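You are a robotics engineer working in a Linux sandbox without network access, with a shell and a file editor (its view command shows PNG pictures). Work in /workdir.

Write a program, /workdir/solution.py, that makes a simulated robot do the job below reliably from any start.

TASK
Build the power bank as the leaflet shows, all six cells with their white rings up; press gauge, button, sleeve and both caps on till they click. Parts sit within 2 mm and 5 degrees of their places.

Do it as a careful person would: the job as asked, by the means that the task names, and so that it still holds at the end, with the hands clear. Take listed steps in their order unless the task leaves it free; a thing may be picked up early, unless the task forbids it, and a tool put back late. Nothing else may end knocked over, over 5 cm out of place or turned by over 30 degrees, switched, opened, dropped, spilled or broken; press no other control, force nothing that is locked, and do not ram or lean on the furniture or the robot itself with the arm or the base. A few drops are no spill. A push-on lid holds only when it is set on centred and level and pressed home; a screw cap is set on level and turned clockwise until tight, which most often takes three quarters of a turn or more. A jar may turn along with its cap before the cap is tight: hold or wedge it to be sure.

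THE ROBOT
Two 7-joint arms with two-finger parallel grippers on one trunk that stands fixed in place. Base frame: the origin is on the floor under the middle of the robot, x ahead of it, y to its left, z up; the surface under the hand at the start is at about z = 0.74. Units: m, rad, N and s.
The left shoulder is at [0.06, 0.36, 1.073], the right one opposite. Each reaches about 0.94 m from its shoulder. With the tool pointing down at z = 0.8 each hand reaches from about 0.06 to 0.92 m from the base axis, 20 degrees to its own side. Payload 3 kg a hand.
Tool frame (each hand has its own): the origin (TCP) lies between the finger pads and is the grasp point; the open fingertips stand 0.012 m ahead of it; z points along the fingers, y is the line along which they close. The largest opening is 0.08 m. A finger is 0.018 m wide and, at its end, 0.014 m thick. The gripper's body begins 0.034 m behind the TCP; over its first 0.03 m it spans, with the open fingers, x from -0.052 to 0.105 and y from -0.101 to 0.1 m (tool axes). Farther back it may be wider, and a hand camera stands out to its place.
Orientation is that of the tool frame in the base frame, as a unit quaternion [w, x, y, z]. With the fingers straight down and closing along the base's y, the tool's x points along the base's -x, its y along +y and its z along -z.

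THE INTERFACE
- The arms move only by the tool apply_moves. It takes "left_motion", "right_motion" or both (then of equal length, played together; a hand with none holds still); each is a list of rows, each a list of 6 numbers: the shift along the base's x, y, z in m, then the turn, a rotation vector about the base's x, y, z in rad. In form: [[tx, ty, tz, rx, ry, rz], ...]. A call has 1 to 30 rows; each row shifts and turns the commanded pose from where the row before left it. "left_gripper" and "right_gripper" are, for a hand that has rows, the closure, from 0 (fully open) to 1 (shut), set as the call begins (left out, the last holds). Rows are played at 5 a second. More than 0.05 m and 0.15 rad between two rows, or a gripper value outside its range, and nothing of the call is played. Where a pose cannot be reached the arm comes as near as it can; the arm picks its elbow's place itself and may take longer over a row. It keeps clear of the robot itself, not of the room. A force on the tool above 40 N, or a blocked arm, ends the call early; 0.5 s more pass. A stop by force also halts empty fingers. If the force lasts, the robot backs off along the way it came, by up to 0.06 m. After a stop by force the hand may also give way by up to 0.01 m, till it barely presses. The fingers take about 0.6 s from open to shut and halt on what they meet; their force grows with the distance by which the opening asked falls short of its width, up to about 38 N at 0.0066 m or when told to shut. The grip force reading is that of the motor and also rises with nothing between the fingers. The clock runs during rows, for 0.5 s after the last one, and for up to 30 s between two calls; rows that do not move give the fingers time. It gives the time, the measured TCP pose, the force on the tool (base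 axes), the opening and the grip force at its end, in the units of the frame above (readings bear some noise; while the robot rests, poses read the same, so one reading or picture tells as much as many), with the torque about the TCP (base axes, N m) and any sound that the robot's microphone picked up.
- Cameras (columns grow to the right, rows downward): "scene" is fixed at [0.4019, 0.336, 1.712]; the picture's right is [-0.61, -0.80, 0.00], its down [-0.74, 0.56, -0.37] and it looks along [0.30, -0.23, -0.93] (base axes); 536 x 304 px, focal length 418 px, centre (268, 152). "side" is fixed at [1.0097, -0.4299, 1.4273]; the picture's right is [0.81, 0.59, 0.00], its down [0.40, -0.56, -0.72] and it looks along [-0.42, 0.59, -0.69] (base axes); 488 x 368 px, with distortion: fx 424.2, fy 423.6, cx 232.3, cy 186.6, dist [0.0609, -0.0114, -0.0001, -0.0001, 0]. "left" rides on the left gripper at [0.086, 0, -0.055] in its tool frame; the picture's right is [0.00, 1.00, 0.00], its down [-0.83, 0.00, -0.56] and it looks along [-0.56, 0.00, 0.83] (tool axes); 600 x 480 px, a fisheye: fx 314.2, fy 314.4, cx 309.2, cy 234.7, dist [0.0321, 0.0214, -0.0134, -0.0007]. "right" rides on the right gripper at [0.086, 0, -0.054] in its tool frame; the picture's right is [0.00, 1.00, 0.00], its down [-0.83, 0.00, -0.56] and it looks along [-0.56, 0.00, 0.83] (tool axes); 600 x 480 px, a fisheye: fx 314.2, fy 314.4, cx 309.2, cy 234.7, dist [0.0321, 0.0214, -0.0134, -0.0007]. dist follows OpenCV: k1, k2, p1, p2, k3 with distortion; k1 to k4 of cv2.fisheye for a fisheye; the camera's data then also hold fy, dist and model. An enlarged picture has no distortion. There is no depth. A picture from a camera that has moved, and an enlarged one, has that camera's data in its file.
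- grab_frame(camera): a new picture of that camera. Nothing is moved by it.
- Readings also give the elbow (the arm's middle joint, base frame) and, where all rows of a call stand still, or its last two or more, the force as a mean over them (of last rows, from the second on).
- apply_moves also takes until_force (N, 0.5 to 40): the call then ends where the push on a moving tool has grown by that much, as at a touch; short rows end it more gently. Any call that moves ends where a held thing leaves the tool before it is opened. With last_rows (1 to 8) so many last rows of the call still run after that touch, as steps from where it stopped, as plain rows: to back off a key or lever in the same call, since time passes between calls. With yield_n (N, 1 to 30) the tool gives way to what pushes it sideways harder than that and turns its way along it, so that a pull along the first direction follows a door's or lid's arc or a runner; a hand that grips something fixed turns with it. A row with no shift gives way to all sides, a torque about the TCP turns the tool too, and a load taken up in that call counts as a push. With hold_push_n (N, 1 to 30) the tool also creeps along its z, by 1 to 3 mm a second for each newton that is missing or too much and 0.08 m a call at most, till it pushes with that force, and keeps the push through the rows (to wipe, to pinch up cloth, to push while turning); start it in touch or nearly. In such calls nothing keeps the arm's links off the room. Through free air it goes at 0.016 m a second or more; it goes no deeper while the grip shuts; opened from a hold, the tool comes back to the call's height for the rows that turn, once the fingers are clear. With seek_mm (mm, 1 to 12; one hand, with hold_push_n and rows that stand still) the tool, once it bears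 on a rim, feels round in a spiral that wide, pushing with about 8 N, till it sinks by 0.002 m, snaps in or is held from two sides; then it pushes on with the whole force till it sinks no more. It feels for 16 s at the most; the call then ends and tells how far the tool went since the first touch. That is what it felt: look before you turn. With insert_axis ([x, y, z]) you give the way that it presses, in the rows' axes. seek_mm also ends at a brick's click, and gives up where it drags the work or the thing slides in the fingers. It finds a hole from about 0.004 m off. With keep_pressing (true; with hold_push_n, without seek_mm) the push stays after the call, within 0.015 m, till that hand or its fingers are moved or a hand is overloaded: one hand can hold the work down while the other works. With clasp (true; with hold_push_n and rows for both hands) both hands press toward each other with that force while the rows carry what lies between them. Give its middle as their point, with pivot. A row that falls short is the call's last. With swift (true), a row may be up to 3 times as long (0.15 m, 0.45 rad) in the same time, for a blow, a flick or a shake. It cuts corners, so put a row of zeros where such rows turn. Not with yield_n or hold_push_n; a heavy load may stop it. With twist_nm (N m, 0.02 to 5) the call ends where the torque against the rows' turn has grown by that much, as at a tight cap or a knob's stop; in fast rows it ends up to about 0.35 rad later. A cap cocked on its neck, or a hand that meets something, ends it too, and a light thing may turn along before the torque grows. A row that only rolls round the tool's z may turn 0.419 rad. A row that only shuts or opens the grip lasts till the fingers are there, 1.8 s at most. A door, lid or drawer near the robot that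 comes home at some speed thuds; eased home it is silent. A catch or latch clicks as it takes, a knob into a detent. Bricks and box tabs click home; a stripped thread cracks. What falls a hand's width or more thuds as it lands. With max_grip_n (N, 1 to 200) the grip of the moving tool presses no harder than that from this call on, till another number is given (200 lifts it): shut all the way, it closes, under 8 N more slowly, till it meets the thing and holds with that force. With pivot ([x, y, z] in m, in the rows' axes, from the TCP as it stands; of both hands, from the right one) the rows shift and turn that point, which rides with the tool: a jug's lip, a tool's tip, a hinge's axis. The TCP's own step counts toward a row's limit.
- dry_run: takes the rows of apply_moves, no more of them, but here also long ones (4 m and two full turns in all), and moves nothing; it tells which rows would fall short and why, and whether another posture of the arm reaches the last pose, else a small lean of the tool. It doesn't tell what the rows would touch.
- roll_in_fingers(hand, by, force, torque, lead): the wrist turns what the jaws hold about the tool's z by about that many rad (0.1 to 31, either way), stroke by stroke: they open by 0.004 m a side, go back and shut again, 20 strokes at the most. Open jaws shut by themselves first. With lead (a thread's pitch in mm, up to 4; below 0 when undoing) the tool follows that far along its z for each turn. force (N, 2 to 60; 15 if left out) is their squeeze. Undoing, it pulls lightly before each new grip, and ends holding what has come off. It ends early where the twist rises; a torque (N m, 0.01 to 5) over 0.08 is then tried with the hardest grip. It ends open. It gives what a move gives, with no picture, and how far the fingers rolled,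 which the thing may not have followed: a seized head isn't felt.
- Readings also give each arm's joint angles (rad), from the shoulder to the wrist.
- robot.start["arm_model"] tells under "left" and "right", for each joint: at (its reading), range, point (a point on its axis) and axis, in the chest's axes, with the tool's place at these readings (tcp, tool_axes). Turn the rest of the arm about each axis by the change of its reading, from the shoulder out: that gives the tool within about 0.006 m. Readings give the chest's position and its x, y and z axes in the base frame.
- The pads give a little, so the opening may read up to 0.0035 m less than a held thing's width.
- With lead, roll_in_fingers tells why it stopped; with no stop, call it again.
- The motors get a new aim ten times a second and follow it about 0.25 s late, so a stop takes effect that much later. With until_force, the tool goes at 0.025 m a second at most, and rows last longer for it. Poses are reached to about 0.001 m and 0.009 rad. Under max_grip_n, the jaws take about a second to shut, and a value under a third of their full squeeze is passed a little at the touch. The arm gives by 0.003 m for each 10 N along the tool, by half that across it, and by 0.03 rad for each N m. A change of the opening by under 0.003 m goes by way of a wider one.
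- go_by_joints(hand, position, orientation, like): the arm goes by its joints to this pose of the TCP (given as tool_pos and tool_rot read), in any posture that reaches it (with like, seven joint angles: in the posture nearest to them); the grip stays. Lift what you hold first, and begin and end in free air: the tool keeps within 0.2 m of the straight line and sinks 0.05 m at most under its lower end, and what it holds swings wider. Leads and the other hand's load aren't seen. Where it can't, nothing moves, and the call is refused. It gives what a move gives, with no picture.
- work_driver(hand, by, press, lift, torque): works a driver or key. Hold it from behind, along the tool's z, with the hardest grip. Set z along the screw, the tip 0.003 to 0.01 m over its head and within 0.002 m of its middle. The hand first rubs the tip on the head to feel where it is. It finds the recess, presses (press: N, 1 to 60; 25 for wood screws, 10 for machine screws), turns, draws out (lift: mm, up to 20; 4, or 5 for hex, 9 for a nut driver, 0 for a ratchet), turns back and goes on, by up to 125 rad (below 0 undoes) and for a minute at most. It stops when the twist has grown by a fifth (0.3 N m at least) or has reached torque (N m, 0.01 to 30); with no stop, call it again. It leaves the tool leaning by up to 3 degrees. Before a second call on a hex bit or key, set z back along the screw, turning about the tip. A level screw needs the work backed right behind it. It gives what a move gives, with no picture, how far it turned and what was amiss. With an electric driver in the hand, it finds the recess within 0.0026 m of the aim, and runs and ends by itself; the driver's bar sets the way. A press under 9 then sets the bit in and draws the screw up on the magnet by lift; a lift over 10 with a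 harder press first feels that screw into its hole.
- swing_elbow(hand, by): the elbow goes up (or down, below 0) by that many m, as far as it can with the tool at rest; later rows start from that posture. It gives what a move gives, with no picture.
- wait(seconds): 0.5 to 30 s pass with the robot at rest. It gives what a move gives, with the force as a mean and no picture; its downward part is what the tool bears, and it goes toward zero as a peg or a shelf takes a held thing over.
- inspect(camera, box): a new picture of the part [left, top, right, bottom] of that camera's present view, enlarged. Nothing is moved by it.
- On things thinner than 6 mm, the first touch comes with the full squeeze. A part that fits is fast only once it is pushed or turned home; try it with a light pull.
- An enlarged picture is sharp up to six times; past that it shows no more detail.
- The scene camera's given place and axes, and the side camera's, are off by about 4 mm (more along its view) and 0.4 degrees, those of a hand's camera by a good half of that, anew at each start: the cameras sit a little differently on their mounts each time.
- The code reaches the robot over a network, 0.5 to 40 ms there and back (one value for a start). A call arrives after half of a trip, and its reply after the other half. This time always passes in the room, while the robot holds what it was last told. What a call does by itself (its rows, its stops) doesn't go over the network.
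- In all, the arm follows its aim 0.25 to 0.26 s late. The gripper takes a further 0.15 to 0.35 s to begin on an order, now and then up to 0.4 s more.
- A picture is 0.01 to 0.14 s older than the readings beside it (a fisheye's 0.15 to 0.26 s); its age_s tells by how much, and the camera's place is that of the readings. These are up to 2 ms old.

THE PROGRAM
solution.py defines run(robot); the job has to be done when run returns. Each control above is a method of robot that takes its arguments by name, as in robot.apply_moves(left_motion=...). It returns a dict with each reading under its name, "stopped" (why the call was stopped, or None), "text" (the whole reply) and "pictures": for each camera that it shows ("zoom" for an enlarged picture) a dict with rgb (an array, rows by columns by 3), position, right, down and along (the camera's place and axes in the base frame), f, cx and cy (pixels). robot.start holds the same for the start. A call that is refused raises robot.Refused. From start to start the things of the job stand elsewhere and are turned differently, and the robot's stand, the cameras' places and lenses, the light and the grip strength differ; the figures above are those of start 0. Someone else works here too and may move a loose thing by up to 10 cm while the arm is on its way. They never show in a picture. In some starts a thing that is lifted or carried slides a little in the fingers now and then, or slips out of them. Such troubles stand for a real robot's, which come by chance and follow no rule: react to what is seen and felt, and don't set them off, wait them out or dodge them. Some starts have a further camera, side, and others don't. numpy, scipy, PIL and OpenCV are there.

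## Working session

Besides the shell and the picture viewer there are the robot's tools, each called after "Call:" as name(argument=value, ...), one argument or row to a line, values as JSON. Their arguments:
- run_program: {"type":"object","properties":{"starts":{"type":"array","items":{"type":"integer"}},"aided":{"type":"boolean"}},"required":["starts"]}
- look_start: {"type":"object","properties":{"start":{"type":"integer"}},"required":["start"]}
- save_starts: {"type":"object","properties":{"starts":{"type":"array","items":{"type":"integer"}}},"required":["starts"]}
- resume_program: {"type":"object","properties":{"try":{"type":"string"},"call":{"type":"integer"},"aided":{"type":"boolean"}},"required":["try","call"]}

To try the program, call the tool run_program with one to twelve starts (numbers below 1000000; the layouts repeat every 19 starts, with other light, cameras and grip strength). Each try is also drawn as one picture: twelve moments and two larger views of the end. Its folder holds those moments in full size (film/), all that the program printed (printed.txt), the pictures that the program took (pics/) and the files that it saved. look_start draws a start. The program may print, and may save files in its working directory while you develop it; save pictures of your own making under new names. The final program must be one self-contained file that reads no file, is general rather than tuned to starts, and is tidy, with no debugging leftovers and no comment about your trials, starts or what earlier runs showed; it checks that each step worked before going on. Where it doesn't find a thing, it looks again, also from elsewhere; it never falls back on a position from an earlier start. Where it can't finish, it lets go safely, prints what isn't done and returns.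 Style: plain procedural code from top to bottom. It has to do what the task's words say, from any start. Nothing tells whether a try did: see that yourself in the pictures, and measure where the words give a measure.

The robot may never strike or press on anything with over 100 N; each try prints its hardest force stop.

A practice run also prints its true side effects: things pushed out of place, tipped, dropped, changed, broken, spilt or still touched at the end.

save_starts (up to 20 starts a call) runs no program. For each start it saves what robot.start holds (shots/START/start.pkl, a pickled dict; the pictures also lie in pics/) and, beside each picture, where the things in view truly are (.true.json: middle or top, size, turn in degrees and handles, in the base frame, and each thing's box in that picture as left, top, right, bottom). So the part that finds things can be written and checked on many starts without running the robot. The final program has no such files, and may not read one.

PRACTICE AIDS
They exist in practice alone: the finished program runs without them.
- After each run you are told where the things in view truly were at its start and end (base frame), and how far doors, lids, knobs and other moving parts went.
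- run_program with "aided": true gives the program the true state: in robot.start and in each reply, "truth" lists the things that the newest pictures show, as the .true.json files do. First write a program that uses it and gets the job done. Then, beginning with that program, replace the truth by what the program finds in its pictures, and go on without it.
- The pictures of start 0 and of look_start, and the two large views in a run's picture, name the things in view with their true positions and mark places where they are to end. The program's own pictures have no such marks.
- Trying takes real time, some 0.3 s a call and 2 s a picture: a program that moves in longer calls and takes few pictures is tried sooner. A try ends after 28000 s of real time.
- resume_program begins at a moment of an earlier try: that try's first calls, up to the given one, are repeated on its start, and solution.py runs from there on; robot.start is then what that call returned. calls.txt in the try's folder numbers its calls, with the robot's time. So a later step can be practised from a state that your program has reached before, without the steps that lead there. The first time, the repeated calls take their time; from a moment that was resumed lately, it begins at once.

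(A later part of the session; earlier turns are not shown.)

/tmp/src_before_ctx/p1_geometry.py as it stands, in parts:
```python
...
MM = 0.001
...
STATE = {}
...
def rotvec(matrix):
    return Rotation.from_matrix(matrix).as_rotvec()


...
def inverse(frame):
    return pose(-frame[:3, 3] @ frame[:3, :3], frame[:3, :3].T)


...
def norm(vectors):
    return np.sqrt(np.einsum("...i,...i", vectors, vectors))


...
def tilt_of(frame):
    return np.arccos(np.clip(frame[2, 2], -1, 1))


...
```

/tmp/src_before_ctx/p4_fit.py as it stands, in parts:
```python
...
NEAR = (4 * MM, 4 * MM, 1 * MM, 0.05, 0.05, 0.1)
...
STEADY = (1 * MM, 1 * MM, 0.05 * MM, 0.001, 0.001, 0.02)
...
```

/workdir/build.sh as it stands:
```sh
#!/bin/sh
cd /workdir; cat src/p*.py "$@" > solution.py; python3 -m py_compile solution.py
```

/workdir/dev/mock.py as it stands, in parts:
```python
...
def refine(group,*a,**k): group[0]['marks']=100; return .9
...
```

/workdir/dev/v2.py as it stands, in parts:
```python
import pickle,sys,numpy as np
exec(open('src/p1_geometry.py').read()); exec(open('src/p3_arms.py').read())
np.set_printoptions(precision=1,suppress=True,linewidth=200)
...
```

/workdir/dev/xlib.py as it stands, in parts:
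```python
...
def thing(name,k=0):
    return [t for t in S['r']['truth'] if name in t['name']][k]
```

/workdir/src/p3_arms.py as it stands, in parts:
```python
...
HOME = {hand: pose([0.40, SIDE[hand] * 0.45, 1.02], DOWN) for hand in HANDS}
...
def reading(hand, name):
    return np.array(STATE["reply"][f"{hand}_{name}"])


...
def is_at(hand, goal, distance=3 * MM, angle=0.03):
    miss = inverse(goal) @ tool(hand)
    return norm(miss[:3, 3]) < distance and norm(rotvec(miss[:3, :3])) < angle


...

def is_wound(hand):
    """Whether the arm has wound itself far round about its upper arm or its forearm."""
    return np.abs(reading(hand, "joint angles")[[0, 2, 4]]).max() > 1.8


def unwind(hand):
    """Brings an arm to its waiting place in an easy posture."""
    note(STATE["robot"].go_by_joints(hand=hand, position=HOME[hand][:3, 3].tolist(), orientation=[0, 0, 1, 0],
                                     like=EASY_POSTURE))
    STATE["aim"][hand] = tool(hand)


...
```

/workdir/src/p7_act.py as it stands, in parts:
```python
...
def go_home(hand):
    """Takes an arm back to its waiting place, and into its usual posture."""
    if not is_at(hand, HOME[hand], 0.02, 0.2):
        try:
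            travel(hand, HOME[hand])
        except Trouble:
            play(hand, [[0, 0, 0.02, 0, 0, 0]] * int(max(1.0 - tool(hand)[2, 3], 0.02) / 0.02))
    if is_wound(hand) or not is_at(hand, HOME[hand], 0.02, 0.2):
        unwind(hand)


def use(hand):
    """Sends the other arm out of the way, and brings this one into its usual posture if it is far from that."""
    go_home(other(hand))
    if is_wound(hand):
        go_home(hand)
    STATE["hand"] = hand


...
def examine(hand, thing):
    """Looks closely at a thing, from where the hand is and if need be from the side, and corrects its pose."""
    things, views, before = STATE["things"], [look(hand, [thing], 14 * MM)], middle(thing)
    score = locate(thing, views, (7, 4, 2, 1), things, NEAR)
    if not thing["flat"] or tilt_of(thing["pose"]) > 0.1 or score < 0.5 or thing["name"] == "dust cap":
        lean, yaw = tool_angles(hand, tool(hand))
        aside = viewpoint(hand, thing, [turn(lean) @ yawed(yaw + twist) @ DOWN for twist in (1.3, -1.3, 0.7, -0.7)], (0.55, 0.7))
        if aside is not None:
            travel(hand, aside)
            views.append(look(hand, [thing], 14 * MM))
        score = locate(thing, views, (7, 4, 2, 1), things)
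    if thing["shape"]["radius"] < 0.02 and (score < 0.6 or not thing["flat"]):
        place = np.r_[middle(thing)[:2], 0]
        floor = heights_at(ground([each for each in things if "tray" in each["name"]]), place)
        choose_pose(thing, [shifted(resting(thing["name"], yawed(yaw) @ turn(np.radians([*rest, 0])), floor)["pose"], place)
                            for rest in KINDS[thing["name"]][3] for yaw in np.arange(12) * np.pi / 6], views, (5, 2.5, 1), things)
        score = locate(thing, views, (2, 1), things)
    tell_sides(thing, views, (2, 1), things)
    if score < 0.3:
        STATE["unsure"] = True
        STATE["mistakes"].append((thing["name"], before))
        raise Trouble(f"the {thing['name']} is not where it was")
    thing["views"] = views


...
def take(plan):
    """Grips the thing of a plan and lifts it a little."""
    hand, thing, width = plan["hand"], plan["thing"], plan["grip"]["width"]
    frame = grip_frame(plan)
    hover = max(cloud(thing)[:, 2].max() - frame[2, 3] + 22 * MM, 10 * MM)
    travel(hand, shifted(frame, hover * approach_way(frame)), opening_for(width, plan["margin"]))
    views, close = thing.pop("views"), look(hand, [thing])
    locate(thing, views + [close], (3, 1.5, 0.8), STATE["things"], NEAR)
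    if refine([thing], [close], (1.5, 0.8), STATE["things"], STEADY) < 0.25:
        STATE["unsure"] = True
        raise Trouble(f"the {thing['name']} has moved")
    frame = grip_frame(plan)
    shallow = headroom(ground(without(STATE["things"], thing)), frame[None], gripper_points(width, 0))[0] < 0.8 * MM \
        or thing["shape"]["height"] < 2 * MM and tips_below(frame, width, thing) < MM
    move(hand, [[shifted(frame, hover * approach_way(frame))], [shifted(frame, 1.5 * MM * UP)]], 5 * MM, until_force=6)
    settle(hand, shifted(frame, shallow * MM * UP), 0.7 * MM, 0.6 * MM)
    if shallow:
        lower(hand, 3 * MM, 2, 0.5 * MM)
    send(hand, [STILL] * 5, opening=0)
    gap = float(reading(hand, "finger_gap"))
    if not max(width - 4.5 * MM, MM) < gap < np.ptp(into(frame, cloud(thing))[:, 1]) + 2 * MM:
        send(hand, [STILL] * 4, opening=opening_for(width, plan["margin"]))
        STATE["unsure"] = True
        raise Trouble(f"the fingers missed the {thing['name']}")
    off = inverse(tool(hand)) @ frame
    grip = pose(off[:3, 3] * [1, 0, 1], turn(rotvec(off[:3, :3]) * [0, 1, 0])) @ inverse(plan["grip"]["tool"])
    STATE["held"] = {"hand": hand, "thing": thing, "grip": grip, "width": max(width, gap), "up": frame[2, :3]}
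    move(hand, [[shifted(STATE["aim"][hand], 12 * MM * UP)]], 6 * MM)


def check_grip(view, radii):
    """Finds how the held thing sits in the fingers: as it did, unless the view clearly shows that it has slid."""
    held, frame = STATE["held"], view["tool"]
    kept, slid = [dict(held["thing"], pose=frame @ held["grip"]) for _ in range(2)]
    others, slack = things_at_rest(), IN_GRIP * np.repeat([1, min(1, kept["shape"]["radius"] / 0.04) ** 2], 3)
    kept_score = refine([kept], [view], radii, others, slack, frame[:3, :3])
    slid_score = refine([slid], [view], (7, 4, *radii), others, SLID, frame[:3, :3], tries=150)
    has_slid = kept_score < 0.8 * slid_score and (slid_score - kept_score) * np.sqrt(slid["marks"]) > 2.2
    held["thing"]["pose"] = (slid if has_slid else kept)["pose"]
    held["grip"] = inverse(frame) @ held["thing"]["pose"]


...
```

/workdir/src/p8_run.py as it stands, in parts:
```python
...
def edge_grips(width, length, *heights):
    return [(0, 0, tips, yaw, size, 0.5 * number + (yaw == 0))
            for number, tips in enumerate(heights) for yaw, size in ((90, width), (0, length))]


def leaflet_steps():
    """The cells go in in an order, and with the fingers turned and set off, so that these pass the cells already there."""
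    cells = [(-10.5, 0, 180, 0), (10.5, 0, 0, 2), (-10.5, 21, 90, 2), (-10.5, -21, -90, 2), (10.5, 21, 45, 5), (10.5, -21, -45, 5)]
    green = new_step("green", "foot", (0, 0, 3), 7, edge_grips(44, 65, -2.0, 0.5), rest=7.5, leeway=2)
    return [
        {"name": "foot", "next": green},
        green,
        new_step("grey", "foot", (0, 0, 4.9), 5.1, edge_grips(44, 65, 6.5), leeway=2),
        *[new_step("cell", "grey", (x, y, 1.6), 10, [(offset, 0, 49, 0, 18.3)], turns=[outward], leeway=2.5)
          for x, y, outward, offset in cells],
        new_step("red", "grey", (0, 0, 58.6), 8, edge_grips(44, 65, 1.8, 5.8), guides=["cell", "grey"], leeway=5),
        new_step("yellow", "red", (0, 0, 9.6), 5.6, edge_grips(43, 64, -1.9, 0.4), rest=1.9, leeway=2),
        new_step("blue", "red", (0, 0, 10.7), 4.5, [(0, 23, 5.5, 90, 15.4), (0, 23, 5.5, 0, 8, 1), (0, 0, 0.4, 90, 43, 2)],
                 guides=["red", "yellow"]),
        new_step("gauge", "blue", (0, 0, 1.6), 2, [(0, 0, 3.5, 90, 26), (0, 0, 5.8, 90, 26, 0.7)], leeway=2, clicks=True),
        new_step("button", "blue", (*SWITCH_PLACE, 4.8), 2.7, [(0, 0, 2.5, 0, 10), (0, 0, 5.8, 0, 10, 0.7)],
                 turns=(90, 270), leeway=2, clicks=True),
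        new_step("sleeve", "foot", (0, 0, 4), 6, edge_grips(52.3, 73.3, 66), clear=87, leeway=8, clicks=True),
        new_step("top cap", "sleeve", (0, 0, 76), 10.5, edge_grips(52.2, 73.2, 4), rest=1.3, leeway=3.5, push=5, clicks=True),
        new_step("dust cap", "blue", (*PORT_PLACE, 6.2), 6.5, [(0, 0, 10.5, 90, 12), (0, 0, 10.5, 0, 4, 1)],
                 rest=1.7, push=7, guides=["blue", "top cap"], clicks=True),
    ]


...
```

```bash
cd /workdir && cp -r src /tmp/src_ctx_b && python3 - <<'E'
import re
def sub(f,a,b):
    s=open(f).read(); assert s.count(a)==1,(f,a,s.count(a)); open(f,'w').write(s.replace(a,b))
P7='src/p7_act.py'; P8='src/p8_run.py'; P3='src/p3_arms.py'
sub(P7,'''    if refine([thing], [close], (1.5, 0.8), STATE["things"], STEADY) < 0.25:
''','''    radii, slack = ((1.5, 0.8), STEADY) if thing["flat"] else ((3, 1.5, 0.8), NEAR)
    if refine([thing], [close], radii, STATE["things"], slack) < 0.25:
''')
sub(P7,'''    if not thing["flat"] or tilt_of(thing["pose"]) > 0.1 or score < 0.5 or thing["name"] == "dust cap":
''','''    askew = not thing["flat"] or tilt_of(thing["pose"]) > 0.1
    if askew and thing["shape"]["half"].min() < 15 * MM or score < 0.5 or thing["name"] == "dust cap":
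''')
sub(P7,'''    has_slid = kept_score < 0.8 * slid_score and (slid_score - kept_score) * np.sqrt(slid["marks"]) > 2.2
''','''    share = 0.5 if norm(rotvec((inverse(kept["pose"]) @ slid["pose"])[:3, :3])) > 0.2 else 0.8
    has_slid = kept_score < share * slid_score and (slid_score - kept_score) * np.sqrt(slid["marks"]) > 2.2
''')
sub(P7,'''    if is_wound(hand) or not is_at(hand, HOME[hand], 0.02, 0.2):
        unwind(hand)''','''    if winding(hand) > 0.5 or not is_at(hand, HOME[hand], 0.02, 0.2):
        unwind(hand)''')
sub(P7,'''    if is_wound(hand):
        go_home(hand)''','''    if winding(hand) > 1.8:
        go_home(hand)''')
sub(P3,'''def is_wound(hand):
    """Whether the arm has wound itself far round about its upper arm or its forearm."""
    return np.abs(reading(hand, "joint angles")[[0, 2, 4]]).max() > 1.8
''','''def winding(hand):
    """How far the arm has wound itself round about its upper arm or its forearm."""
    return np.abs(reading(hand, "joint angles")[[0, 2, 4]]).max()
''')
sub(P8,'edge_grips(44, 65, 6.5), leeway=2)','edge_grips(44, 65, 7))')
sub(P8,'[(0, 0, 3.5, 90, 26), (0, 0, 5.8, 90, 26, 0.7)], leeway=2, clicks=True)','[(0, 0, 4.5, 90, 26), (0, 0, 5.8, 90, 26, 0.7)], clicks=True)')
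sub(P8,'''[(0, 0, 2.5, 0, 10), (0, 0, 5.8, 0, 10, 0.7)],
                 turns=(90, 270), leeway=2, clicks=True)''','''[(0, 0, 3.2, 0, 10), (0, 0, 5.8, 0, 10, 0.7)],
                 turns=(90, 270), leeway=3.5, clicks=True)''')
E
grep -n "is_wound\|clicks'\]\|\"clicks\"\]" src/* dev/*.py | cut -c1-140; cat dev/opt.py; cat dev/mock.py | head -80
```

```text
src/p7_act.py:257:        if STATE["snaps"] == snaps and left < step["mouth"] - 0.8 * MM and (step["clicks"] or left > step["rest"] + 0.8 * 
src/p7_act.py:365:        elif (attempt or step["clicks"]) and STATE["snaps"] == snaps:
src/p7_act.py:366:            press_home(hand, thing, base["pose"] @ plan["seat"], (15 if step["clicks"] else 7) + 3 * attempt)
src/p7_act.py:367:        right, clicked = sits_right(step, plan), step["clicks"] and STATE["snaps"] > snaps
src/p7_act.py:368:        if clicked or right and (attempt == 2 or not step["clicks"]):
src/p7_act.py:369:            if step["clicks"] and not clicked:
dev/mock.py:42:    if steps_left(STEPS)[0]['clicks']: STATE['clicks']=sum(bool(e['step'].get('clicks')) for e in STATE['stack'])+1
dev/x4.py:63:    c0=STATE['clicks']; build([steps[0],steps[14],steps[15]]); where('cap set, clicks %d'%(STATE['clicks']-c0)); h=STATE['hand'
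dev/x5.py:21:    xlog(tag,' '.join(o for o in out if o),'=>',STATE['clicks'])
dev/x5.py:25:    c=STATE['clicks']
dev/x5.py:27:    if lift and STATE['clicks']==c: send(hand,[[0,0,lift/3,0,0,0]]*3+[STILL]*2); out.append('lift '+state(hand,z0))
dev/x5.py:29:        if reading(hand,'contact_force')[2]>9 or STATE['clicks']!=c or heard(): break
dev/x5.py:33:    send(hand,[[0,0,12*MM,0,0,0]]*4+[STILL]); out.append(heard()); xlog(tag,' '.join(out),'=>',STATE['clicks'])
dev/x5.py:56:    c0=STATE['clicks']; build([steps[0],steps[14],steps[15]]); where('cap set, clicks %d'%(STATE['clicks']-c0)); h=STATE['hand'
dev/x5.py:60:        if STATE['clicks']<2: press(h,'first',20)
dev/x5.py:63:            if STATE['clicks']==2: press(h,'overload',30)
dev/x5.py:64:            if STATE['clicks']==2: continue
dev/x5.py:68:                if STATE['clicks']==2: break
dev/x5.py:70:                if STATE['clicks']==2: break
TR['lim']=99; KEEP=False
exec(open('/workdir/dev/lib.py').read())
class Mock:
    class Refused(Exception): pass
    def __init__(s):
        s.T={h:HOME[h].copy() for h in HANDS}; s.gap={h:.08 for h in HANDS}; s.t=0; s.n=0; s.start=s.rep(); s.width=None
    def rep(s,stopped=None,text=''):
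        r=dict(stopped=stopped,text=text,pictures={},time=s.t)
        for h in HANDS:
            x,y,z,w=Rotation.from_matrix(s.T[h][:3,:3]).as_quat()
            r.update({h+'_tool_pos':s.T[h][:3,3].tolist(),h+'_tool_rot':[w,x,y,z],h+'_contact_force':[0,0,0],h+'_finger_gap':s.gap[h],h+'_finger_force':0,h+'_joint angles':[0]*7})
        return r
    def apply_moves(s,**k):
        s.n+=1
        for h in HANDS:
            if h+'_motion' in k:
                rows=np.array(k[h+'_motion']); assert len(rows)<=30 and norm(rows[:,:3]).max()<=.05 and norm(rows[:,3:]).max()<=.15,(rows)
                s.t+=.5+.2*len(rows)
                for r in rows: s.T[h]=pose(s.T[h][:3,3]+r[:3],turn(r[3:])@s.T[h][:3,:3])
                if h+'_gripper' in k:
                    s.gap[h]=.08*(1-k[h+'_gripper'])
                    if s.width: s.gap[h]=max(s.gap[h],s.width); s.width=None
        return s.rep()
    def dry_run(s,**k):
        rows=np.array(list(k.values())[0]); assert norm(rows[:,:3]).sum()<4 and norm(rows[:,3:]).sum()<12.5
        return dict(text='every row is in reach')
take0=take
def take(plan):
    R.width=None; g=send
    def send2(hand,rows,opening=None,**o):
        if opening==0: R.width=plan['grip']['width']
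        return g(hand,rows,opening,**o)
    globals()['send']=send2
    try: take0(plan)
    finally: globals()['send']=g
def shoot(hand,points): return dict(hand=hand,tool=tool(hand),gap=R.gap[hand])
def refine(group,*a,**k): group[0]['marks']=100; return .9
def tell_sides(*a): pass
def choose_pose(*a): pass
bd0=bear_down
def bear_down(hand,limit,floor=0.):
    bd0(hand,limit,max(floor,tool(hand)[2,3]-.002))
    if steps_left(STEPS)[0]['clicks']: STATE['clicks']=sum(bool(e['step'].get('clicks')) for e in STATE['stack'])+1
def survey():
    if STATE['things']: STATE['unsure']=False; return
    d=pickle.load(open('/tmp/found%d.pkl'%N,'rb')); STATE.update(things=[new_thing(f[0],f[1]) for f in d['F']],unsure=False)
for N in map(int,sys.argv[1:]):
    R=Mock(); m=pickle.load(open('/workdir/runs/018_start19/survey.pkl','rb'))['mount']
    STATE.clear(); STATE.update(robot=R, reply=R.start, aim={h:HOME[h].copy() for h in HANDS}, lens={}, mount=m, given_mount=m, white={}, clicks=0, surveys=0, things=[], stack=[], held=None, hand="left", unsure=True, mistakes=[], failures=[])
    STEPS=leaflet_steps(); t=time.process_time(); build(STEPS); clear_hands(); print(N,'left',len(steps_left(STEPS)),R.n,R.t,time.process_time()-t)
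```

```bash
cd /workdir && sed -i "s/if steps_left(STEPS)\[0\]\['clicks'\]: STATE\['clicks'\]=.*/if steps_left(STEPS)[0]['clicks']: STATE['snaps']=sum(bool(e['step'].get('clicks')) for e in STATE['stack'])+1/; s/clicks=0,/snaps=0, pops=0,/" dev/mock.py && ./build.sh && timeout 500 python3 dev/mock.py 1 2>&1 | tail -22
```

```text
The foot is in place.
The green is in place.
The grey is in place.
The cell is in place.
The cell is in place.
The cell is in place.
The cell is in place.
The cell is in place.
The cell is in place.
The red is in place.
The yellow is in place.
The blue is in place.
The gauge is in place.
The button is in place.
The sleeve is in place.
The top cap is in place.
The dust cap is in place.
1 left 0 408 804.4000000000003 60.091397519
```

```bash
cd /workdir && ./build.sh dev/hooks.py dev/trace.py dev/opt.py
```

```text
(no output)
```

Call:
run_program(
  starts=[50,51,52,53,54,55,56,57,59,62,63,66],
  aided=true,
)

```text
start 50: the program ran to its end; ended at 1384 s after 991 calls; force stops 0; side effects: none; picture: runs/028_start50/film.png
truly, at the start (base frame, m): case foot middle [0.778, 0.15, 0.745], turned -103.0 degrees; green contact board middle [0.785, 0.255, 0.755], turned -90.0 degrees; grey cell spacer middle [0.8, 0.504, 0.746], turned 82.0 degrees; red cell spacer middle [0.577, 0.466, 0.751], turned -35.0 degrees; round cell middle [0.647, 0.231, 0.777], turned 57.0 degrees; round cell middle [0.862, 0.45, 0.772], turned 7.0 degrees; round cell middle [0.851, 0.343, 0.772], turned 0.0 degrees; round cell middle [0.718, 0.241, 0.777], turned -139.0 degrees; round cell middle [0.554, 0.319, 0.772], turned 55.0 degrees; round cell middle [0.767, 0.311, 0.777], turned -149.0 degrees; yellow contact board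 middle [0.635, 0.045, 0.755], turned -90.0 degrees; blue power board middle [0.702, -0.04, 0.751], turned 139.0 degrees; charge gauge middle [0.784, -0.091, 0.75], turned -132.0 degrees; orange button middle [0.568, 0.037, 0.745], turned 38.0 degrees; case sleeve middle [0.609, 0.136, 0.78], turned -128.0 degrees; top cap middle [0.659, -0.207, 0.744], turned -51.0 degrees
truly, at the end (base frame, m): case foot middle [0.63, -0.096, 0.75], turned -180.0 degrees; green contact board middle [0.63, -0.097, 0.75], turned 0.0 degrees; grey cell spacer middle [0.63, -0.096, 0.756], turned 0.0 degrees; red cell spacer middle [0.63, -0.096, 0.817], turned -179.0 degrees; round cell middle [0.62, -0.096, 0.784], turned 70.0 degrees; round cell middle [0.641, -0.117, 0.784], turned 89.0 degrees; round cell middle [0.64, -0.075, 0.784], turned -138.0 degrees; round cell middle [0.619, -0.075, 0.784], turned 135.0 degrees; round cell middle [0.641, -0.096, 0.784], turned 65.0 degrees; round cell middle [0.62, -0.117, 0.784], turned 122.0 degrees; yellow contact board middle [0.63, -0.096, 0.819], turned 1.0 degrees; blue power board middle [0.63, -0.096, 0.826], turned 2.0 degrees; charge gauge middle [0.63, -0.096, 0.826], turned -178.0 degrees; orange button middle [0.631, -0.119, 0.829], turned 174.0 degrees; case sleeve middle [0.63, -0.096, 0.79], turned -180.0 degrees; top cap middle [0.63, -0.096, 0.832], turned 0.0 degrees
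Trouble with the yellow: the yellow has slid in the fingers.
Trouble with the dust cap: the dust cap doesn't sit right.
Trouble with the dust cap: the dust cap doesn't sit right.
limit

start 51: the program ran to its end; ended at 1497 s after 1068 calls; force stops 0; side effects: none; picture: runs/028_start51/film.png
truly, at the start (base frame, m): case foot middle [0.784, 0.164, 0.745], turned 78.0 degrees; green contact board middle [0.785, 0.255, 0.755], turned -90.0 degrees; grey cell spacer middle [0.628, 0.146, 0.746], turned 157.0 degrees; red cell spacer middle [0.626, 0.493, 0.748], turned -58.0 degrees; round cell middle [0.562, 0.227, 0.772], turned -21.0 degrees; round cell middle [0.701, 0.44, 0.777], turned 11.0 degrees; round cell middle [0.696, 0.132, 0.772], turned -12.0 degrees; round cell middle [0.867, 0.282, 0.769], turned -12.0 degrees; round cell middle [0.834, 0.351, 0.777], turned 10.0 degrees; round cell middle [0.778, 0.307, 0.777], turned -116.0 degrees; yellow contact board middle [0.635, 0.045, 0.755], turned -90.0 degrees; blue power board middle [0.679, -0.076, 0.756], turned 179.0 degrees; charge gauge middle [0.569, -0.138, 0.748], turned 179.0 degrees; orange button middle [0.564, 0.043, 0.745], turned 133.0 degrees; case sleeve middle [0.829, 0.011, 0.785], turned -176.0 degrees; top cap middle [0.727, 0.062, 0.749], turned -180.0 degrees
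truly, at the end (base frame, m): case foot middle [0.79, 0.147, 0.745], turned 75.0 degrees; green contact board middle [0.79, 0.147, 0.745], turned -105.0 degrees; grey cell spacer middle [0.791, 0.147, 0.751], turned 74.0 degrees; red cell spacer middle [0.791, 0.147, 0.812], turned -106.0 degrees; round cell middle [0.768, 0.142, 0.779], turned -26.0 degrees; round cell middle [0.788, 0.137, 0.779], turned -102.0 degrees; round cell middle [0.793, 0.157, 0.779], turned -100.0 degrees; round cell middle [0.814, 0.151, 0.779], turned 92.0 degrees; round cell middle [0.773, 0.162, 0.779], turned -46.0 degrees; round cell middle [0.808, 0.131, 0.779], turned -118.0 degrees; yellow contact board middle [0.79, 0.147, 0.814], turned -105.0 degrees; blue power board middle [0.79, 0.148, 0.821], turned 74.0 degrees; charge gauge middle [0.79, 0.148, 0.821], turned -106.0 degrees; orange button middle [0.812, 0.141, 0.824], turned 142.0 degrees; case sleeve middle [0.791, 0.147, 0.785], turned 75.0 degrees; top cap middle [0.791, 0.147, 0.827], turned 75.0 degrees
Trouble with the green: the green has slid in the fingers.
Trouble with the yellow: the yellow has slid in the fingers.
Trouble with the dust cap: the dust cap doesn't sit right.
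Trouble with the dust cap: the dust cap doesn't sit right.
limit

start 52: the program ran to its end; ended at 1670 s after 1151 calls; force stops 0; side effects: none; picture: runs/028_start52/film.png
truly, at the start (base frame, m): case foot middle [0.746, 0.221, 0.745], turned -86.0 degrees; green contact board middle [0.785, 0.305, 0.755], turned -90.0 degrees; grey cell spacer middle [0.605, 0.533, 0.748], turned -137.0 degrees; red cell spacer middle [0.578, 0.315, 0.753], turned -3.0 degrees; round cell middle [0.617, 0.18, 0.772], turned -168.0 degrees; round cell middle [0.695, 0.403, 0.777], turned 85.0 degrees; round cell middle [0.754, 0.526, 0.772], turned -15.0 degrees; round cell middle [0.806, 0.554, 0.772], turned -179.0 degrees; round cell middle [0.819, 0.408, 0.777], turned -49.0 degrees; round cell middle [0.822, 0.175, 0.772], turned -9.0 degrees; yellow contact board middle [0.635, 0.095, 0.755], turned -90.0 degrees; blue power board middle [0.808, -0.038, 0.758], turned -131.0 degrees; charge gauge middle [0.77, 0.145, 0.748], turned -87.0 degrees; case sleeve middle [0.803, 0.059, 0.785], turned 103.0 degrees; top cap middle [0.824, -0.124, 0.746], turned 66.0 degrees; dust cap middle [0.636, -0.09, 0.753], turned 66.0 degrees
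truly, at the end (base frame, m): case foot middle [0.717, -0.033, 0.75], turned -91.0 degrees; green contact board middle [0.717, -0.033, 0.75], turned -91.0 degrees; grey cell spacer middle [0.717, -0.033, 0.756], turned -91.0 degrees; red cell spacer middle [0.717, -0.032, 0.817], turned -91.0 degrees; round cell middle [0.717, -0.022, 0.784], turned 123.0 degrees; round cell middle [0.696, -0.043, 0.784], turned 74.0 degrees; round cell middle [0.717, -0.043, 0.784], turned -127.0 degrees; round cell middle [0.696, -0.022, 0.784], turned 76.0 degrees; round cell middle [0.737, -0.043, 0.784], turned -57.0 degrees; round cell middle [0.738, -0.022, 0.784], turned -132.0 degrees; yellow contact board middle [0.716, -0.033, 0.819], turned -90.0 degrees; blue power board middle [0.716, -0.033, 0.826], turned 89.0 degrees; charge gauge middle [0.716, -0.033, 0.826], turned 88.0 degrees; orange button middle [0.739, -0.033, 0.829], turned -64.0 degrees; case sleeve middle [0.717, -0.033, 0.789], turned 89.0 degrees; top cap middle [0.717, -0.032, 0.829], turned 89.0 degrees
Trouble with the cell: the cell is not between the fingers.
Trouble with the yellow: the yellow has slid in the fingers.
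Trouble with the button: the button was not found.
Trouble with the dust cap: the dust cap doesn't sit right.
A joint has popped apart and has not clicked again.
The power bank is built.

start 53: the program ran to its end; ended at 1054 s after 746 calls; force stops 0; side effects: none; picture: runs/028_start53/film.png
truly, at the start (base frame, m): case foot middle [0.634, 0.142, 0.745], turned 11.0 degrees; green contact board middle [0.785, 0.255, 0.755], turned -90.0 degrees; grey cell spacer middle [0.734, 0.502, 0.746], turned -153.0 degrees; red cell spacer middle [0.834, 0.436, 0.753], turned 76.0 degrees; round cell middle [0.709, 0.184, 0.749], turned -148.0 degrees; round cell middle [0.57, 0.345, 0.772], turned 151.0 degrees; round cell middle [0.712, 0.391, 0.777], turned 92.0 degrees; round cell middle [0.902, 0.441, 0.772], turned 125.0 degrees; round cell middle [0.586, 0.225, 0.777], turned -96.0 degrees; round cell middle [0.78, 0.17, 0.772], turned -26.0 degrees; yellow contact board middle [0.635, 0.045, 0.755], turned -90.0 degrees; blue power board middle [0.672, 0.125, 0.754], turned -90.0 degrees; charge gauge middle [0.766, -0.178, 0.745], turned -141.0 degrees; orange button middle [0.689, -0.1, 0.75], turned 10.0 degrees; case sleeve middle [0.799, 0.075, 0.785], turned 179.0 degrees; top cap middle [0.677, -0.203, 0.744], turned -98.0 degrees
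truly, at the end (base frame, m): case foot middle [0.632, 0.16, 0.745], turned 90.0 degrees; green contact board middle [0.632, 0.16, 0.745], turned -91.0 degrees; grey cell spacer middle [0.632, 0.16, 0.751], turned 90.0 degrees; red cell spacer middle [0.632, 0.16, 0.812], turned 90.0 degrees; round cell middle [0.652, 0.15, 0.779], turned 168.0 degrees; round cell middle [0.632, 0.15, 0.779], turned 61.0 degrees; round cell middle [0.632, 0.171, 0.779], turned -7.0 degrees; round cell middle [0.611, 0.15, 0.779], turned -163.0 degrees; round cell middle [0.653, 0.17, 0.779], turned -81.0 degrees; round cell middle [0.611, 0.17, 0.779], turned -13.0 degrees; yellow contact board middle [0.632, 0.16, 0.814], turned -90.0 degrees; blue power board middle [0.631, 0.16, 0.821], turned -90.0 degrees; charge gauge middle [0.631, 0.16, 0.822], turned -90.0 degrees; orange button middle [0.608, 0.16, 0.825], turned -22.0 degrees; case sleeve middle [0.632, 0.16, 0.784], turned -90.0 degrees; top cap middle [0.632, 0.16, 0.824], turned -90.0 degrees
Trouble with the yellow: the yellow has slid in the fingers.
The power bank is built.

start 54: the program ran to its end; ended at 760 s after 439 calls; force stops 0; side effects: none; picture: runs/028_start54/film.png
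truly, at the start (base frame, m): case foot middle [0.803, 0.163, 0.745], turned 69.0 degrees; green contact board middle [0.785, 0.255, 0.755], turned -90.0 degrees; grey cell spacer middle [0.744, 0.508, 0.746], turned -170.0 degrees; red cell spacer middle [0.921, 0.437, 0.748], turned 150.0 degrees; round cell middle [0.71, 0.33, 0.777], turned -21.0 degrees; round cell middle [0.624, 0.362, 0.777], turned -29.0 degrees; round cell middle [0.873, 0.376, 0.749], turned 109.0 degrees; round cell middle [0.829, 0.31, 0.777], turned -16.0 degrees; round cell middle [0.727, 0.389, 0.777], turned 104.0 degrees; round cell middle [0.664, 0.237, 0.777], turned 146.0 degrees; yellow contact board middle [0.635, 0.045, 0.755], turned -90.0 degrees; blue power board middle [0.75, 0.068, 0.757], turned -88.0 degrees; charge gauge middle [0.722, -0.199, 0.745], turned 87.0 degrees; orange button middle [0.562, 0.028, 0.745], turned 146.0 degrees; case sleeve middle [0.666, 0.159, 0.78], turned 80.0 degrees; top cap middle [0.739, 0.025, 0.749], turned -144.0 degrees
truly, at the end (base frame, m): case foot middle [0.781, 0.158, 0.745], turned 119.0 degrees; green contact board middle [0.785, 0.254, 0.755], turned -90.0 degrees; grey cell spacer middle [0.744, 0.508, 0.746], turned -170.0 degrees; red cell spacer middle [0.921, 0.437, 0.748], turned 150.0 degrees; round cell middle [0.71, 0.33, 0.777], turned -21.0 degrees; round cell middle [0.624, 0.362, 0.777], turned -29.0 degrees; round cell middle [0.873, 0.376, 0.749], turned 109.0 degrees; round cell middle [0.829, 0.31, 0.777], turned -16.0 degrees; round cell middle [0.727, 0.389, 0.777], turned 104.0 degrees; round cell middle [0.664, 0.237, 0.777], turned 146.0 degrees; yellow contact board middle [0.635, 0.045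, 0.755], turned -90.0 degrees; blue power board middle [0.75, 0.068, 0.757], turned -88.0 degrees; charge gauge middle [0.722, -0.199, 0.745], turned 87.0 degrees; orange button middle [0.562, 0.028, 0.745], turned 146.0 degrees; case sleeve middle [0.62, 0.265, 0.785], turned 75.0 degrees; top cap middle [0.739, 0.025, 0.749], turned -144.0 degrees
Trouble with the green: the fingers missed the green.
Trouble with the green: the green is not where it was.
Trouble with the green: the fingers missed the green.
Trouble with the green: something is in the way of the sleeve.
While clearing the hands: something is in the way of the sleeve.
While clearing the hands: something is in the way of the sleeve.
While clearing the hands: something is in the way of the sleeve.
Trouble with the green: the green is not where it was.
Trouble with the green: the fingers missed the green.
Trouble with the green: the green has moved.
Not done: green, grey, cell, cell, cell, cell, cell, cell, red, yellow, blue, gauge, button, sleeve, top cap, dust cap.

start 55: the program ran to its end; ended at 963 s after 679 calls; force stops 0; side effects: none; picture: runs/028_start55/film.png
truly, at the start (base frame, m): case foot middle [0.731, 0.241, 0.745], turned -91.0 degrees; green contact board middle [0.797, 0.379, 0.755], turned -87.0 degrees; grey cell spacer middle [0.746, 0.549, 0.751], turned 137.0 degrees; red cell spacer middle [0.596, 0.576, 0.751], turned -87.0 degrees; round cell middle [0.666, 0.271, 0.772], turned 4.0 degrees; round cell middle [0.718, 0.338, 0.777], turned -168.0 degrees; round cell middle [0.601, 0.231, 0.772], turned -25.0 degrees; round cell middle [0.654, 0.351, 0.777], turned 108.0 degrees; round cell middle [0.673, 0.621, 0.772], turned -89.0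 degrees; round cell middle [0.772, 0.304, 0.772], turned 2.0 degrees; yellow contact board middle [0.635, 0.145, 0.755], turned -90.0 degrees; blue power board middle [0.648, 0.12, 0.761], turned 147.0 degrees; charge gauge middle [0.813, 0.292, 0.745], turned 128.0 degrees; orange button middle [0.669, 0.236, 0.745], turned 127.0 degrees; case sleeve middle [0.593, -0.102, 0.78], turned 139.0 degrees; top cap middle [0.778, -0.104, 0.744], turned -90.0 degrees
truly, at the end (base frame, m): case foot middle [0.712, 0.015, 0.75], turned -119.0 degrees; green contact board middle [0.712, 0.015, 0.75], turned -119.0 degrees; grey cell spacer middle [0.712, 0.015, 0.756], turned -119.0 degrees; red cell spacer middle [0.712, 0.015, 0.817], turned -119.0 degrees; round cell middle [0.725, -0.004, 0.784], turned -55.0 degrees; round cell middle [0.707, 0.006, 0.784], turned -102.0 degrees; round cell middle [0.689, 0.017, 0.784], turned 9.0 degrees; round cell middle [0.718, 0.024, 0.784], turned 173.0 degrees; round cell middle [0.699, 0.034, 0.784], turned -138.0 degrees; round cell middle [0.736, 0.014, 0.784], turned -29.0 degrees; yellow contact board middle [0.712, 0.016, 0.819], turned -119.0 degrees; blue power board middle [0.712, 0.015, 0.826], turned 61.0 degrees; charge gauge middle [0.712, 0.015, 0.827], turned 61.0 degrees; orange button middle [0.732, 0.004, 0.829], turned 115.0 degrees; case sleeve middle [0.712, 0.015, 0.789], turned 61.0 degrees; top cap middle [0.712, 0.015, 0.829], turned 61.0 degrees
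The power bank is built.

start 56: the program ran to its end; ended at 1415 s after 1000 calls; force stops 0; side effects: none; picture: runs/028_start56/film.png
truly, at the start (base frame, m): case foot middle [0.773, 0.153, 0.745], turned -111.0 degrees; green contact board middle [0.785, 0.255, 0.755], turned -90.0 degrees; grey cell spacer middle [0.743, 0.33, 0.751], turned -24.0 degrees; red cell spacer middle [0.826, 0.44, 0.753], turned -108.0 degrees; round cell middle [0.562, 0.258, 0.772], turned 128.0 degrees; round cell middle [0.62, 0.133, 0.772], turned -61.0 degrees; round cell middle [0.716, 0.483, 0.772], turned -161.0 degrees; round cell middle [0.635, 0.222, 0.777], turned -122.0 degrees; round cell middle [0.643, 0.263, 0.777], turned -5.0 degrees; round cell middle [0.703, 0.43, 0.777], turned 36.0 degrees; yellow contact board middle [0.647, 0.039, 0.755], turned -93.0 degrees; blue power board middle [0.624, -0.093, 0.751], turned 136.0 degrees; charge gauge middle [0.555, 0.016, 0.745], turned -175.0 degrees; orange button middle [0.686, 0.138, 0.745], turned -93.0 degrees; case sleeve middle [0.75, -0.162, 0.785], turned -179.0 degrees; top cap middle [0.736, 0.002, 0.749], turned -129.0 degrees
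truly, at the end (base frame, m): case foot middle [0.783, 0.143, 0.745], turned -120.0 degrees; green contact board middle [0.783, 0.143, 0.745], turned -120.0 degrees; grey cell spacer middle [0.783, 0.143, 0.751], turned -120.0 degrees; red cell spacer middle [0.783, 0.143, 0.812], turned -120.0 degrees; round cell middle [0.76, 0.144, 0.779], turned 112.0 degrees; round cell middle [0.778, 0.134, 0.779], turned 17.0 degrees; round cell middle [0.788, 0.152, 0.779], turned -109.0 degrees; round cell middle [0.77, 0.163, 0.779], turned 132.0 degrees; round cell middle [0.806, 0.141, 0.779], turned 19.0 degrees; round cell middle [0.796, 0.123, 0.779], turned -3.0 degrees; yellow contact board middle [0.783, 0.143, 0.814], turned -120.0 degrees; blue power board middle [0.782, 0.143, 0.821], turned 60.0 degrees; charge gauge middle [0.782, 0.143, 0.821], turned -120.0 degrees; orange button middle [0.802, 0.131, 0.824], turned -95.0 degrees; case sleeve middle [0.783, 0.143, 0.785], turned 60.0 degrees; top cap middle [0.783, 0.143, 0.827], turned 60.0 degrees
Trouble with the yellow: the yellow has slid in the fingers.
Trouble with the dust cap: the dust cap has slid in the fingers.
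Trouble with the dust cap: the dust cap doesn't sit right.
Trouble with the dust cap: the dust cap is not where it was.
limit

start 57: the program ran to its end; ended at 1188 s after 793 calls; force stops 0; side effects: none; picture: runs/028_start57/film.png
truly, at the start (base frame, m): case foot middle [0.766, 0.156, 0.745], turned -105.0 degrees; green contact board middle [0.785, 0.255, 0.755], turned -90.0 degrees; grey cell spacer middle [0.662, 0.203, 0.75], turned 123.0 degrees; red cell spacer middle [0.839, 0.408, 0.753], turned -96.0 degrees; round cell middle [0.836, 0.164, 0.772], turned 121.0 degrees; round cell middle [0.804, 0.336, 0.777], turned 125.0 degrees; round cell middle [0.867, 0.334, 0.769], turned 69.0 degrees; round cell middle [0.678, 0.477, 0.772], turned -52.0 degrees; round cell middle [0.618, 0.431, 0.777], turned 89.0 degrees; round cell middle [0.636, 0.134, 0.772], turned -62.0 degrees; yellow contact board middle [0.625, 0.052, 0.755], turned -90.0 degrees; blue power board middle [0.587, -0.125, 0.751], turned 158.0 degrees; charge gauge middle [0.742, -0.187, 0.745], turned -71.0 degrees; orange button middle [0.687, -0.184, 0.745], turned 44.0 degrees; case sleeve middle [0.816, 0.068, 0.784], turned 4.0 degrees; top cap middle [0.832, -0.111, 0.748], turned 77.0 degrees
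truly, at the end (base frame, m): case foot middle [0.676, -0.091, 0.75], turned -121.0 degrees; green contact board middle [0.676, -0.092, 0.75], turned 59.0 degrees; grey cell spacer middle [0.676, -0.092, 0.756], turned 59.0 degrees; red cell spacer middle [0.676, -0.091, 0.817], turned -121.0 degrees; round cell middle [0.663, -0.072, 0.784], turned 66.0 degrees; round cell middle [0.671, -0.1, 0.784], turned 10.0 degrees; round cell middle [0.699, -0.093, 0.784], turned -94.0 degrees; round cell middle [0.653, -0.09, 0.784], turned -93.0 degrees; round cell middle [0.682, -0.082, 0.784], turned -42.0 degrees; round cell middle [0.689, -0.111, 0.784], turned -133.0 degrees; yellow contact board middle [0.676, -0.091, 0.819], turned -121.0 degrees; blue power board middle [0.676, -0.091, 0.826], turned 59.0 degrees; charge gauge middle [0.676, -0.091, 0.826], turned -121.0 degrees; orange button middle [0.696, -0.103, 0.829], turned -109.0 degrees; case sleeve middle [0.676, -0.091, 0.789], turned 59.0 degrees; top cap middle [0.676, -0.091, 0.829], turned 59.0 degrees
The power bank is built.

start 59: the program ran to its end; ended at 1167 s after 862 calls; force stops 0; side effects: none; picture: runs/028_start59/film.png
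truly, at the start (base frame, m): case foot middle [0.779, 0.15, 0.745], turned -85.0 degrees; green contact board middle [0.785, 0.255, 0.755], turned -90.0 degrees; grey cell spacer middle [0.785, 0.332, 0.751], turned -90.0 degrees; red cell spacer middle [0.771, 0.42, 0.753], turned -137.0 degrees; round cell middle [0.693, 0.125, 0.772], turned -117.0 degrees; round cell middle [0.616, 0.478, 0.772], turned 15.0 degrees; round cell middle [0.87, 0.287, 0.77], turned -89.0 degrees; round cell middle [0.583, 0.226, 0.777], turned -101.0 degrees; round cell middle [0.795, 0.492, 0.772], turned 33.0 degrees; round cell middle [0.655, 0.334, 0.777], turned -95.0 degrees; yellow contact board middle [0.635, 0.045, 0.755], turned -90.0 degrees; blue power board middle [0.717, 0.229, 0.751], turned -1.0 degrees; charge gauge middle [0.838, -0.106, 0.75], turned 170.0 degrees; orange button middle [0.566, -0.016, 0.745], turned 91.0 degrees; case sleeve middle [0.734, -0.015, 0.785], turned -32.0 degrees; top cap middle [0.704, -0.201, 0.744], turned -78.0 degrees
truly, at the end (base frame, m): case foot middle [0.638, -0.096, 0.75], turned -16.0 degrees; green contact board middle [0.637, -0.096, 0.75], turned 165.0 degrees; grey cell spacer middle [0.637, -0.096, 0.756], turned 164.0 degrees; red cell spacer middle [0.638, -0.096, 0.817], turned 165.0 degrees; round cell middle [0.648, -0.099, 0.784], turned -117.0 degrees; round cell middle [0.627, -0.093, 0.784], turned -15.0 degrees; round cell middle [0.633, -0.073, 0.784], turned -116.0 degrees; round cell middle [0.622, -0.113, 0.784], turned 166.0 degrees; round cell middle [0.642, -0.119, 0.784], turned -49.0 degrees; round cell middle [0.653, -0.079, 0.784], turned -55.0 degrees; yellow contact board middle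 [0.638, -0.096, 0.819], turned 165.0 degrees; blue power board middle [0.638, -0.096, 0.826], turned -15.0 degrees; charge gauge middle [0.638, -0.096, 0.826], turned 164.0 degrees; orange button middle [0.632, -0.118, 0.829], turned 173.0 degrees; case sleeve middle [0.638, -0.096, 0.789], turned -16.0 degrees; top cap middle [0.638, -0.096, 0.83], turned -15.0 degrees
Trouble with the dust cap: the dust cap doesn't sit right.
Trouble with the dust cap: the dust cap doesn't sit right.
limit

start 62: the program ran to its end; ended at 1598 s after 1085 calls; force stops 0; side effects: none; picture: runs/028_start62/film.png
truly, at the start (base frame, m): case foot middle [0.684, 0.165, 0.745], turned -75.0 degrees; green contact board middle [0.785, 0.255, 0.755], turned -90.0 degrees; grey cell spacer middle [0.754, 0.349, 0.751], turned 39.0 degrees; red cell spacer middle [0.845, 0.41, 0.752], turned 0.0 degrees; round cell middle [0.808, 0.116, 0.772], turned 37.0 degrees; round cell middle [0.64, 0.265, 0.777], turned 51.0 degrees; round cell middle [0.606, 0.164, 0.772], turned -166.0 degrees; round cell middle [0.72, 0.25, 0.777], turned -23.0 degrees; round cell middle [0.794, 0.175, 0.772], turned -61.0 degrees; round cell middle [0.73, 0.473, 0.772], turned -17.0 degrees; yellow contact board middle [0.636, 0.045, 0.755], turned -90.0 degrees; blue power board middle [0.582, 0.068, 0.756], turned -130.0 degrees; charge gauge middle [0.692, 0.105, 0.745], turned 166.0 degrees; orange button middle [0.596, -0.2, 0.745], turned 11.0 degrees; case sleeve middle [0.787, -0.176, 0.783], turned 86.0 degrees; top cap middle [0.765, -0.035, 0.749], turned -123.0 degrees
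truly, at the end (base frame, m): case foot middle [0.61, 0.165, 0.745], turned 65.0 degrees; green contact board middle [0.61, 0.165, 0.745], turned 64.0 degrees; grey cell spacer middle [0.61, 0.164, 0.751], turned -115.0 degrees; red cell spacer middle [0.61, 0.164, 0.812], turned 65.0 degrees; round cell middle [0.587, 0.163, 0.779], turned 73.0 degrees; round cell middle [0.634, 0.165, 0.779], turned 41.0 degrees; round cell middle [0.614, 0.174, 0.779], turned -82.0 degrees; round cell middle [0.596, 0.182, 0.779], turned -35.0 degrees; round cell middle [0.625, 0.146, 0.779], turned -111.0 degrees; round cell middle [0.606, 0.155, 0.779], turned 33.0 degrees; yellow contact board middle [0.61, 0.165, 0.814], turned -115.0 degrees; blue power board middle [0.609, 0.164, 0.821], turned 65.0 degrees; charge gauge middle [0.609, 0.164, 0.821], turned 65.0 degrees; orange button middle [0.63, 0.155, 0.824], turned -29.0 degrees; case sleeve middle [0.61, 0.165, 0.784], turned 65.0 degrees; top cap middle [0.765, -0.035, 0.749], turned -123.0 degrees
Trouble with the grey: the grey is not between the fingers.
Trouble with the grey: the left arm was stopped: stopped in row 7 (left hand): the force on the tool changed by as much as was asked; the commanded pose now lies on the row's line, as far along as the tool got.
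Trouble with the cell: the left arm was stopped: stopped in row 15 (left hand): the force on the tool changed by as much as was asked; the commanded pose now lies on the row's line, as far along as the tool got.
Trouble with the red: the left arm was stopped: stopped in row 7 (left hand): the force on the tool changed by as much as was asked; the commanded pose now lies on the row's line, as far along as the tool got.
Trouble with the yellow: the yellow has slid in the fingers.
limit

start 63: the program ran to its end; ended at 1506 s after 1027 calls; force stops 0; side effects: none; picture: runs/028_start63/film.png
truly, at the start (base frame, m): case foot middle [0.758, 0.145, 0.745], turned -113.0 degrees; green contact board middle [0.785, 0.255, 0.755], turned -90.0 degrees; grey cell spacer middle [0.785, 0.332, 0.751], turned -90.0 degrees; red cell spacer middle [0.807, 0.436, 0.753], turned 77.0 degrees; round cell middle [0.553, 0.367, 0.772], turned -81.0 degrees; round cell middle [0.683, 0.503, 0.772], turned -15.0 degrees; round cell middle [0.615, 0.168, 0.772], turned -178.0 degrees; round cell middle [0.683, 0.119, 0.772], turned -121.0 degrees; round cell middle [0.715, 0.485, 0.749], turned 174.0 degrees; round cell middle [0.723, 0.345, 0.777], turned 140.0 degrees; yellow contact board middle [0.635, 0.045, 0.755], turned -90.0 degrees; blue power board middle [0.635, 0.033, 0.761], turned 18.0 degrees; charge gauge middle [0.856, -0.005, 0.746], turned 66.0 degrees; orange button middle [0.571, -0.076, 0.745], turned -115.0 degrees; case sleeve middle [0.862, -0.16, 0.783], turned 76.0 degrees; top cap middle [0.759, -0.04, 0.749], turned -141.0 degrees
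truly, at the end (base frame, m): case foot middle [0.667, -0.09, 0.75], turned 178.0 degrees; green contact board middle [0.668, -0.09, 0.75], turned 179.0 degrees; grey cell spacer middle [0.667, -0.09, 0.756], turned -1.0 degrees; red cell spacer middle [0.667, -0.09, 0.817], turned -1.0 degrees; round cell middle [0.658, -0.068, 0.784], turned -124.0 degrees; round cell middle [0.678, -0.111, 0.784], turned -121.0 degrees; round cell middle [0.678, -0.09, 0.784], turned -161.0 degrees; round cell middle [0.657, -0.09, 0.784], turned -101.0 degrees; round cell middle [0.679, -0.069, 0.784], turned -18.0 degrees; round cell middle [0.656, -0.11, 0.784], turned -173.0 degrees; yellow contact board middle [0.668, -0.089, 0.819], turned 179.0 degrees; blue power board middle [0.668, -0.089, 0.826], turned -1.0 degrees; charge gauge middle [0.668, -0.089, 0.826], turned 178.0 degrees; orange button middle [0.667, -0.112, 0.829], turned -52.0 degrees; case sleeve middle [0.667, -0.089, 0.789], turned 178.0 degrees; top cap middle [0.667, -0.089, 0.83], turned -2.0 degrees
Trouble with the yellow: the yellow has slid in the fingers.
Trouble with the gauge: the left arm fell short.
Trouble with the dust cap: the dust cap has moved.
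Trouble with the dust cap: the dust cap doesn't sit right.
limit

start 66: the program ran to its end; ended at 733 s after 424 calls; force stops 0; side effects: none; picture: runs/028_start66/film.png
truly, at the start (base frame, m): case foot middle [0.78, 0.176, 0.745], turned -103.0 degrees; green contact board middle [0.79, 0.27, 0.755], turned -92.0 degrees; grey cell spacer middle [0.773, 0.327, 0.751], turned 86.0 degrees; red cell spacer middle [0.853, 0.431, 0.753], turned -152.0 degrees; round cell middle [0.673, 0.182, 0.772], turned 94.0 degrees; round cell middle [0.552, 0.349, 0.772], turned -22.0 degrees; round cell middle [0.779, 0.424, 0.777], turned 79.0 degrees; round cell middle [0.675, 0.134, 0.772], turned -129.0 degrees; round cell middle [0.713, 0.5, 0.772], turned 6.0 degrees; round cell middle [0.601, 0.186, 0.772], turned 75.0 degrees; yellow contact board middle [0.635, 0.045, 0.755], turned -90.0 degrees; blue power board middle [0.577, -0.163, 0.749], turned 50.0 degrees; charge gauge middle [0.884, -0.116, 0.745], turned 49.0 degrees; orange button middle [0.699, 0.001, 0.75], turned -45.0 degrees; case sleeve middle [0.734, -0.089, 0.785], turned -134.0 degrees; top cap middle [0.754, 0.069, 0.749], turned -2.0 degrees
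truly, at the end (base frame, m): case foot middle [0.634, -0.093, 0.75], turned 75.0 degrees; green contact board middle [0.784, 0.167, 0.741], turned 60.0 degrees; grey cell spacer middle [0.773, 0.327, 0.751], turned 86.0 degrees; red cell spacer middle [0.853, 0.431, 0.753], turned -152.0 degrees; round cell middle [0.673, 0.182, 0.772], turned 94.0 degrees; round cell middle [0.552, 0.349, 0.772], turned -22.0 degrees; round cell middle [0.779, 0.424, 0.777], turned 79.0 degrees; round cell middle [0.675, 0.134, 0.772], turned -129.0 degrees; round cell middle [0.713, 0.5, 0.772], turned 6.0 degrees; round cell middle [0.601, 0.186, 0.772], turned 75.0 degrees; yellow contact board middle [0.635, 0.045, 0.755], turned -90.0 degrees; blue power board middle [0.577, -0.163, 0.749], turned 50.0 degrees; charge gauge middle [0.884, -0.116, 0.745], turned 49.0 degrees; orange button middle [0.699, 0.001, 0.75], turned -45.0 degrees; case sleeve middle [0.734, -0.089, 0.785], turned -134.0 degrees; top cap middle [0.754, 0.069, 0.749], turned -2.0 degrees
Trouble with the green: there is no way to take the green.
Trouble with the green: there is no way to take the green.
Trouble with the green: there is no way to take the green.
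Trouble with the green: there is no way to take the green.
Trouble with the green: there is no way to take the green.
Trouble with the green: there is no way to take the green.
Trouble with the green: there is no way to take the green.
Not done: green, grey, cell, cell, cell, cell, cell, cell, red, yellow, blue, gauge, button, sleeve, top cap, dust cap.
```

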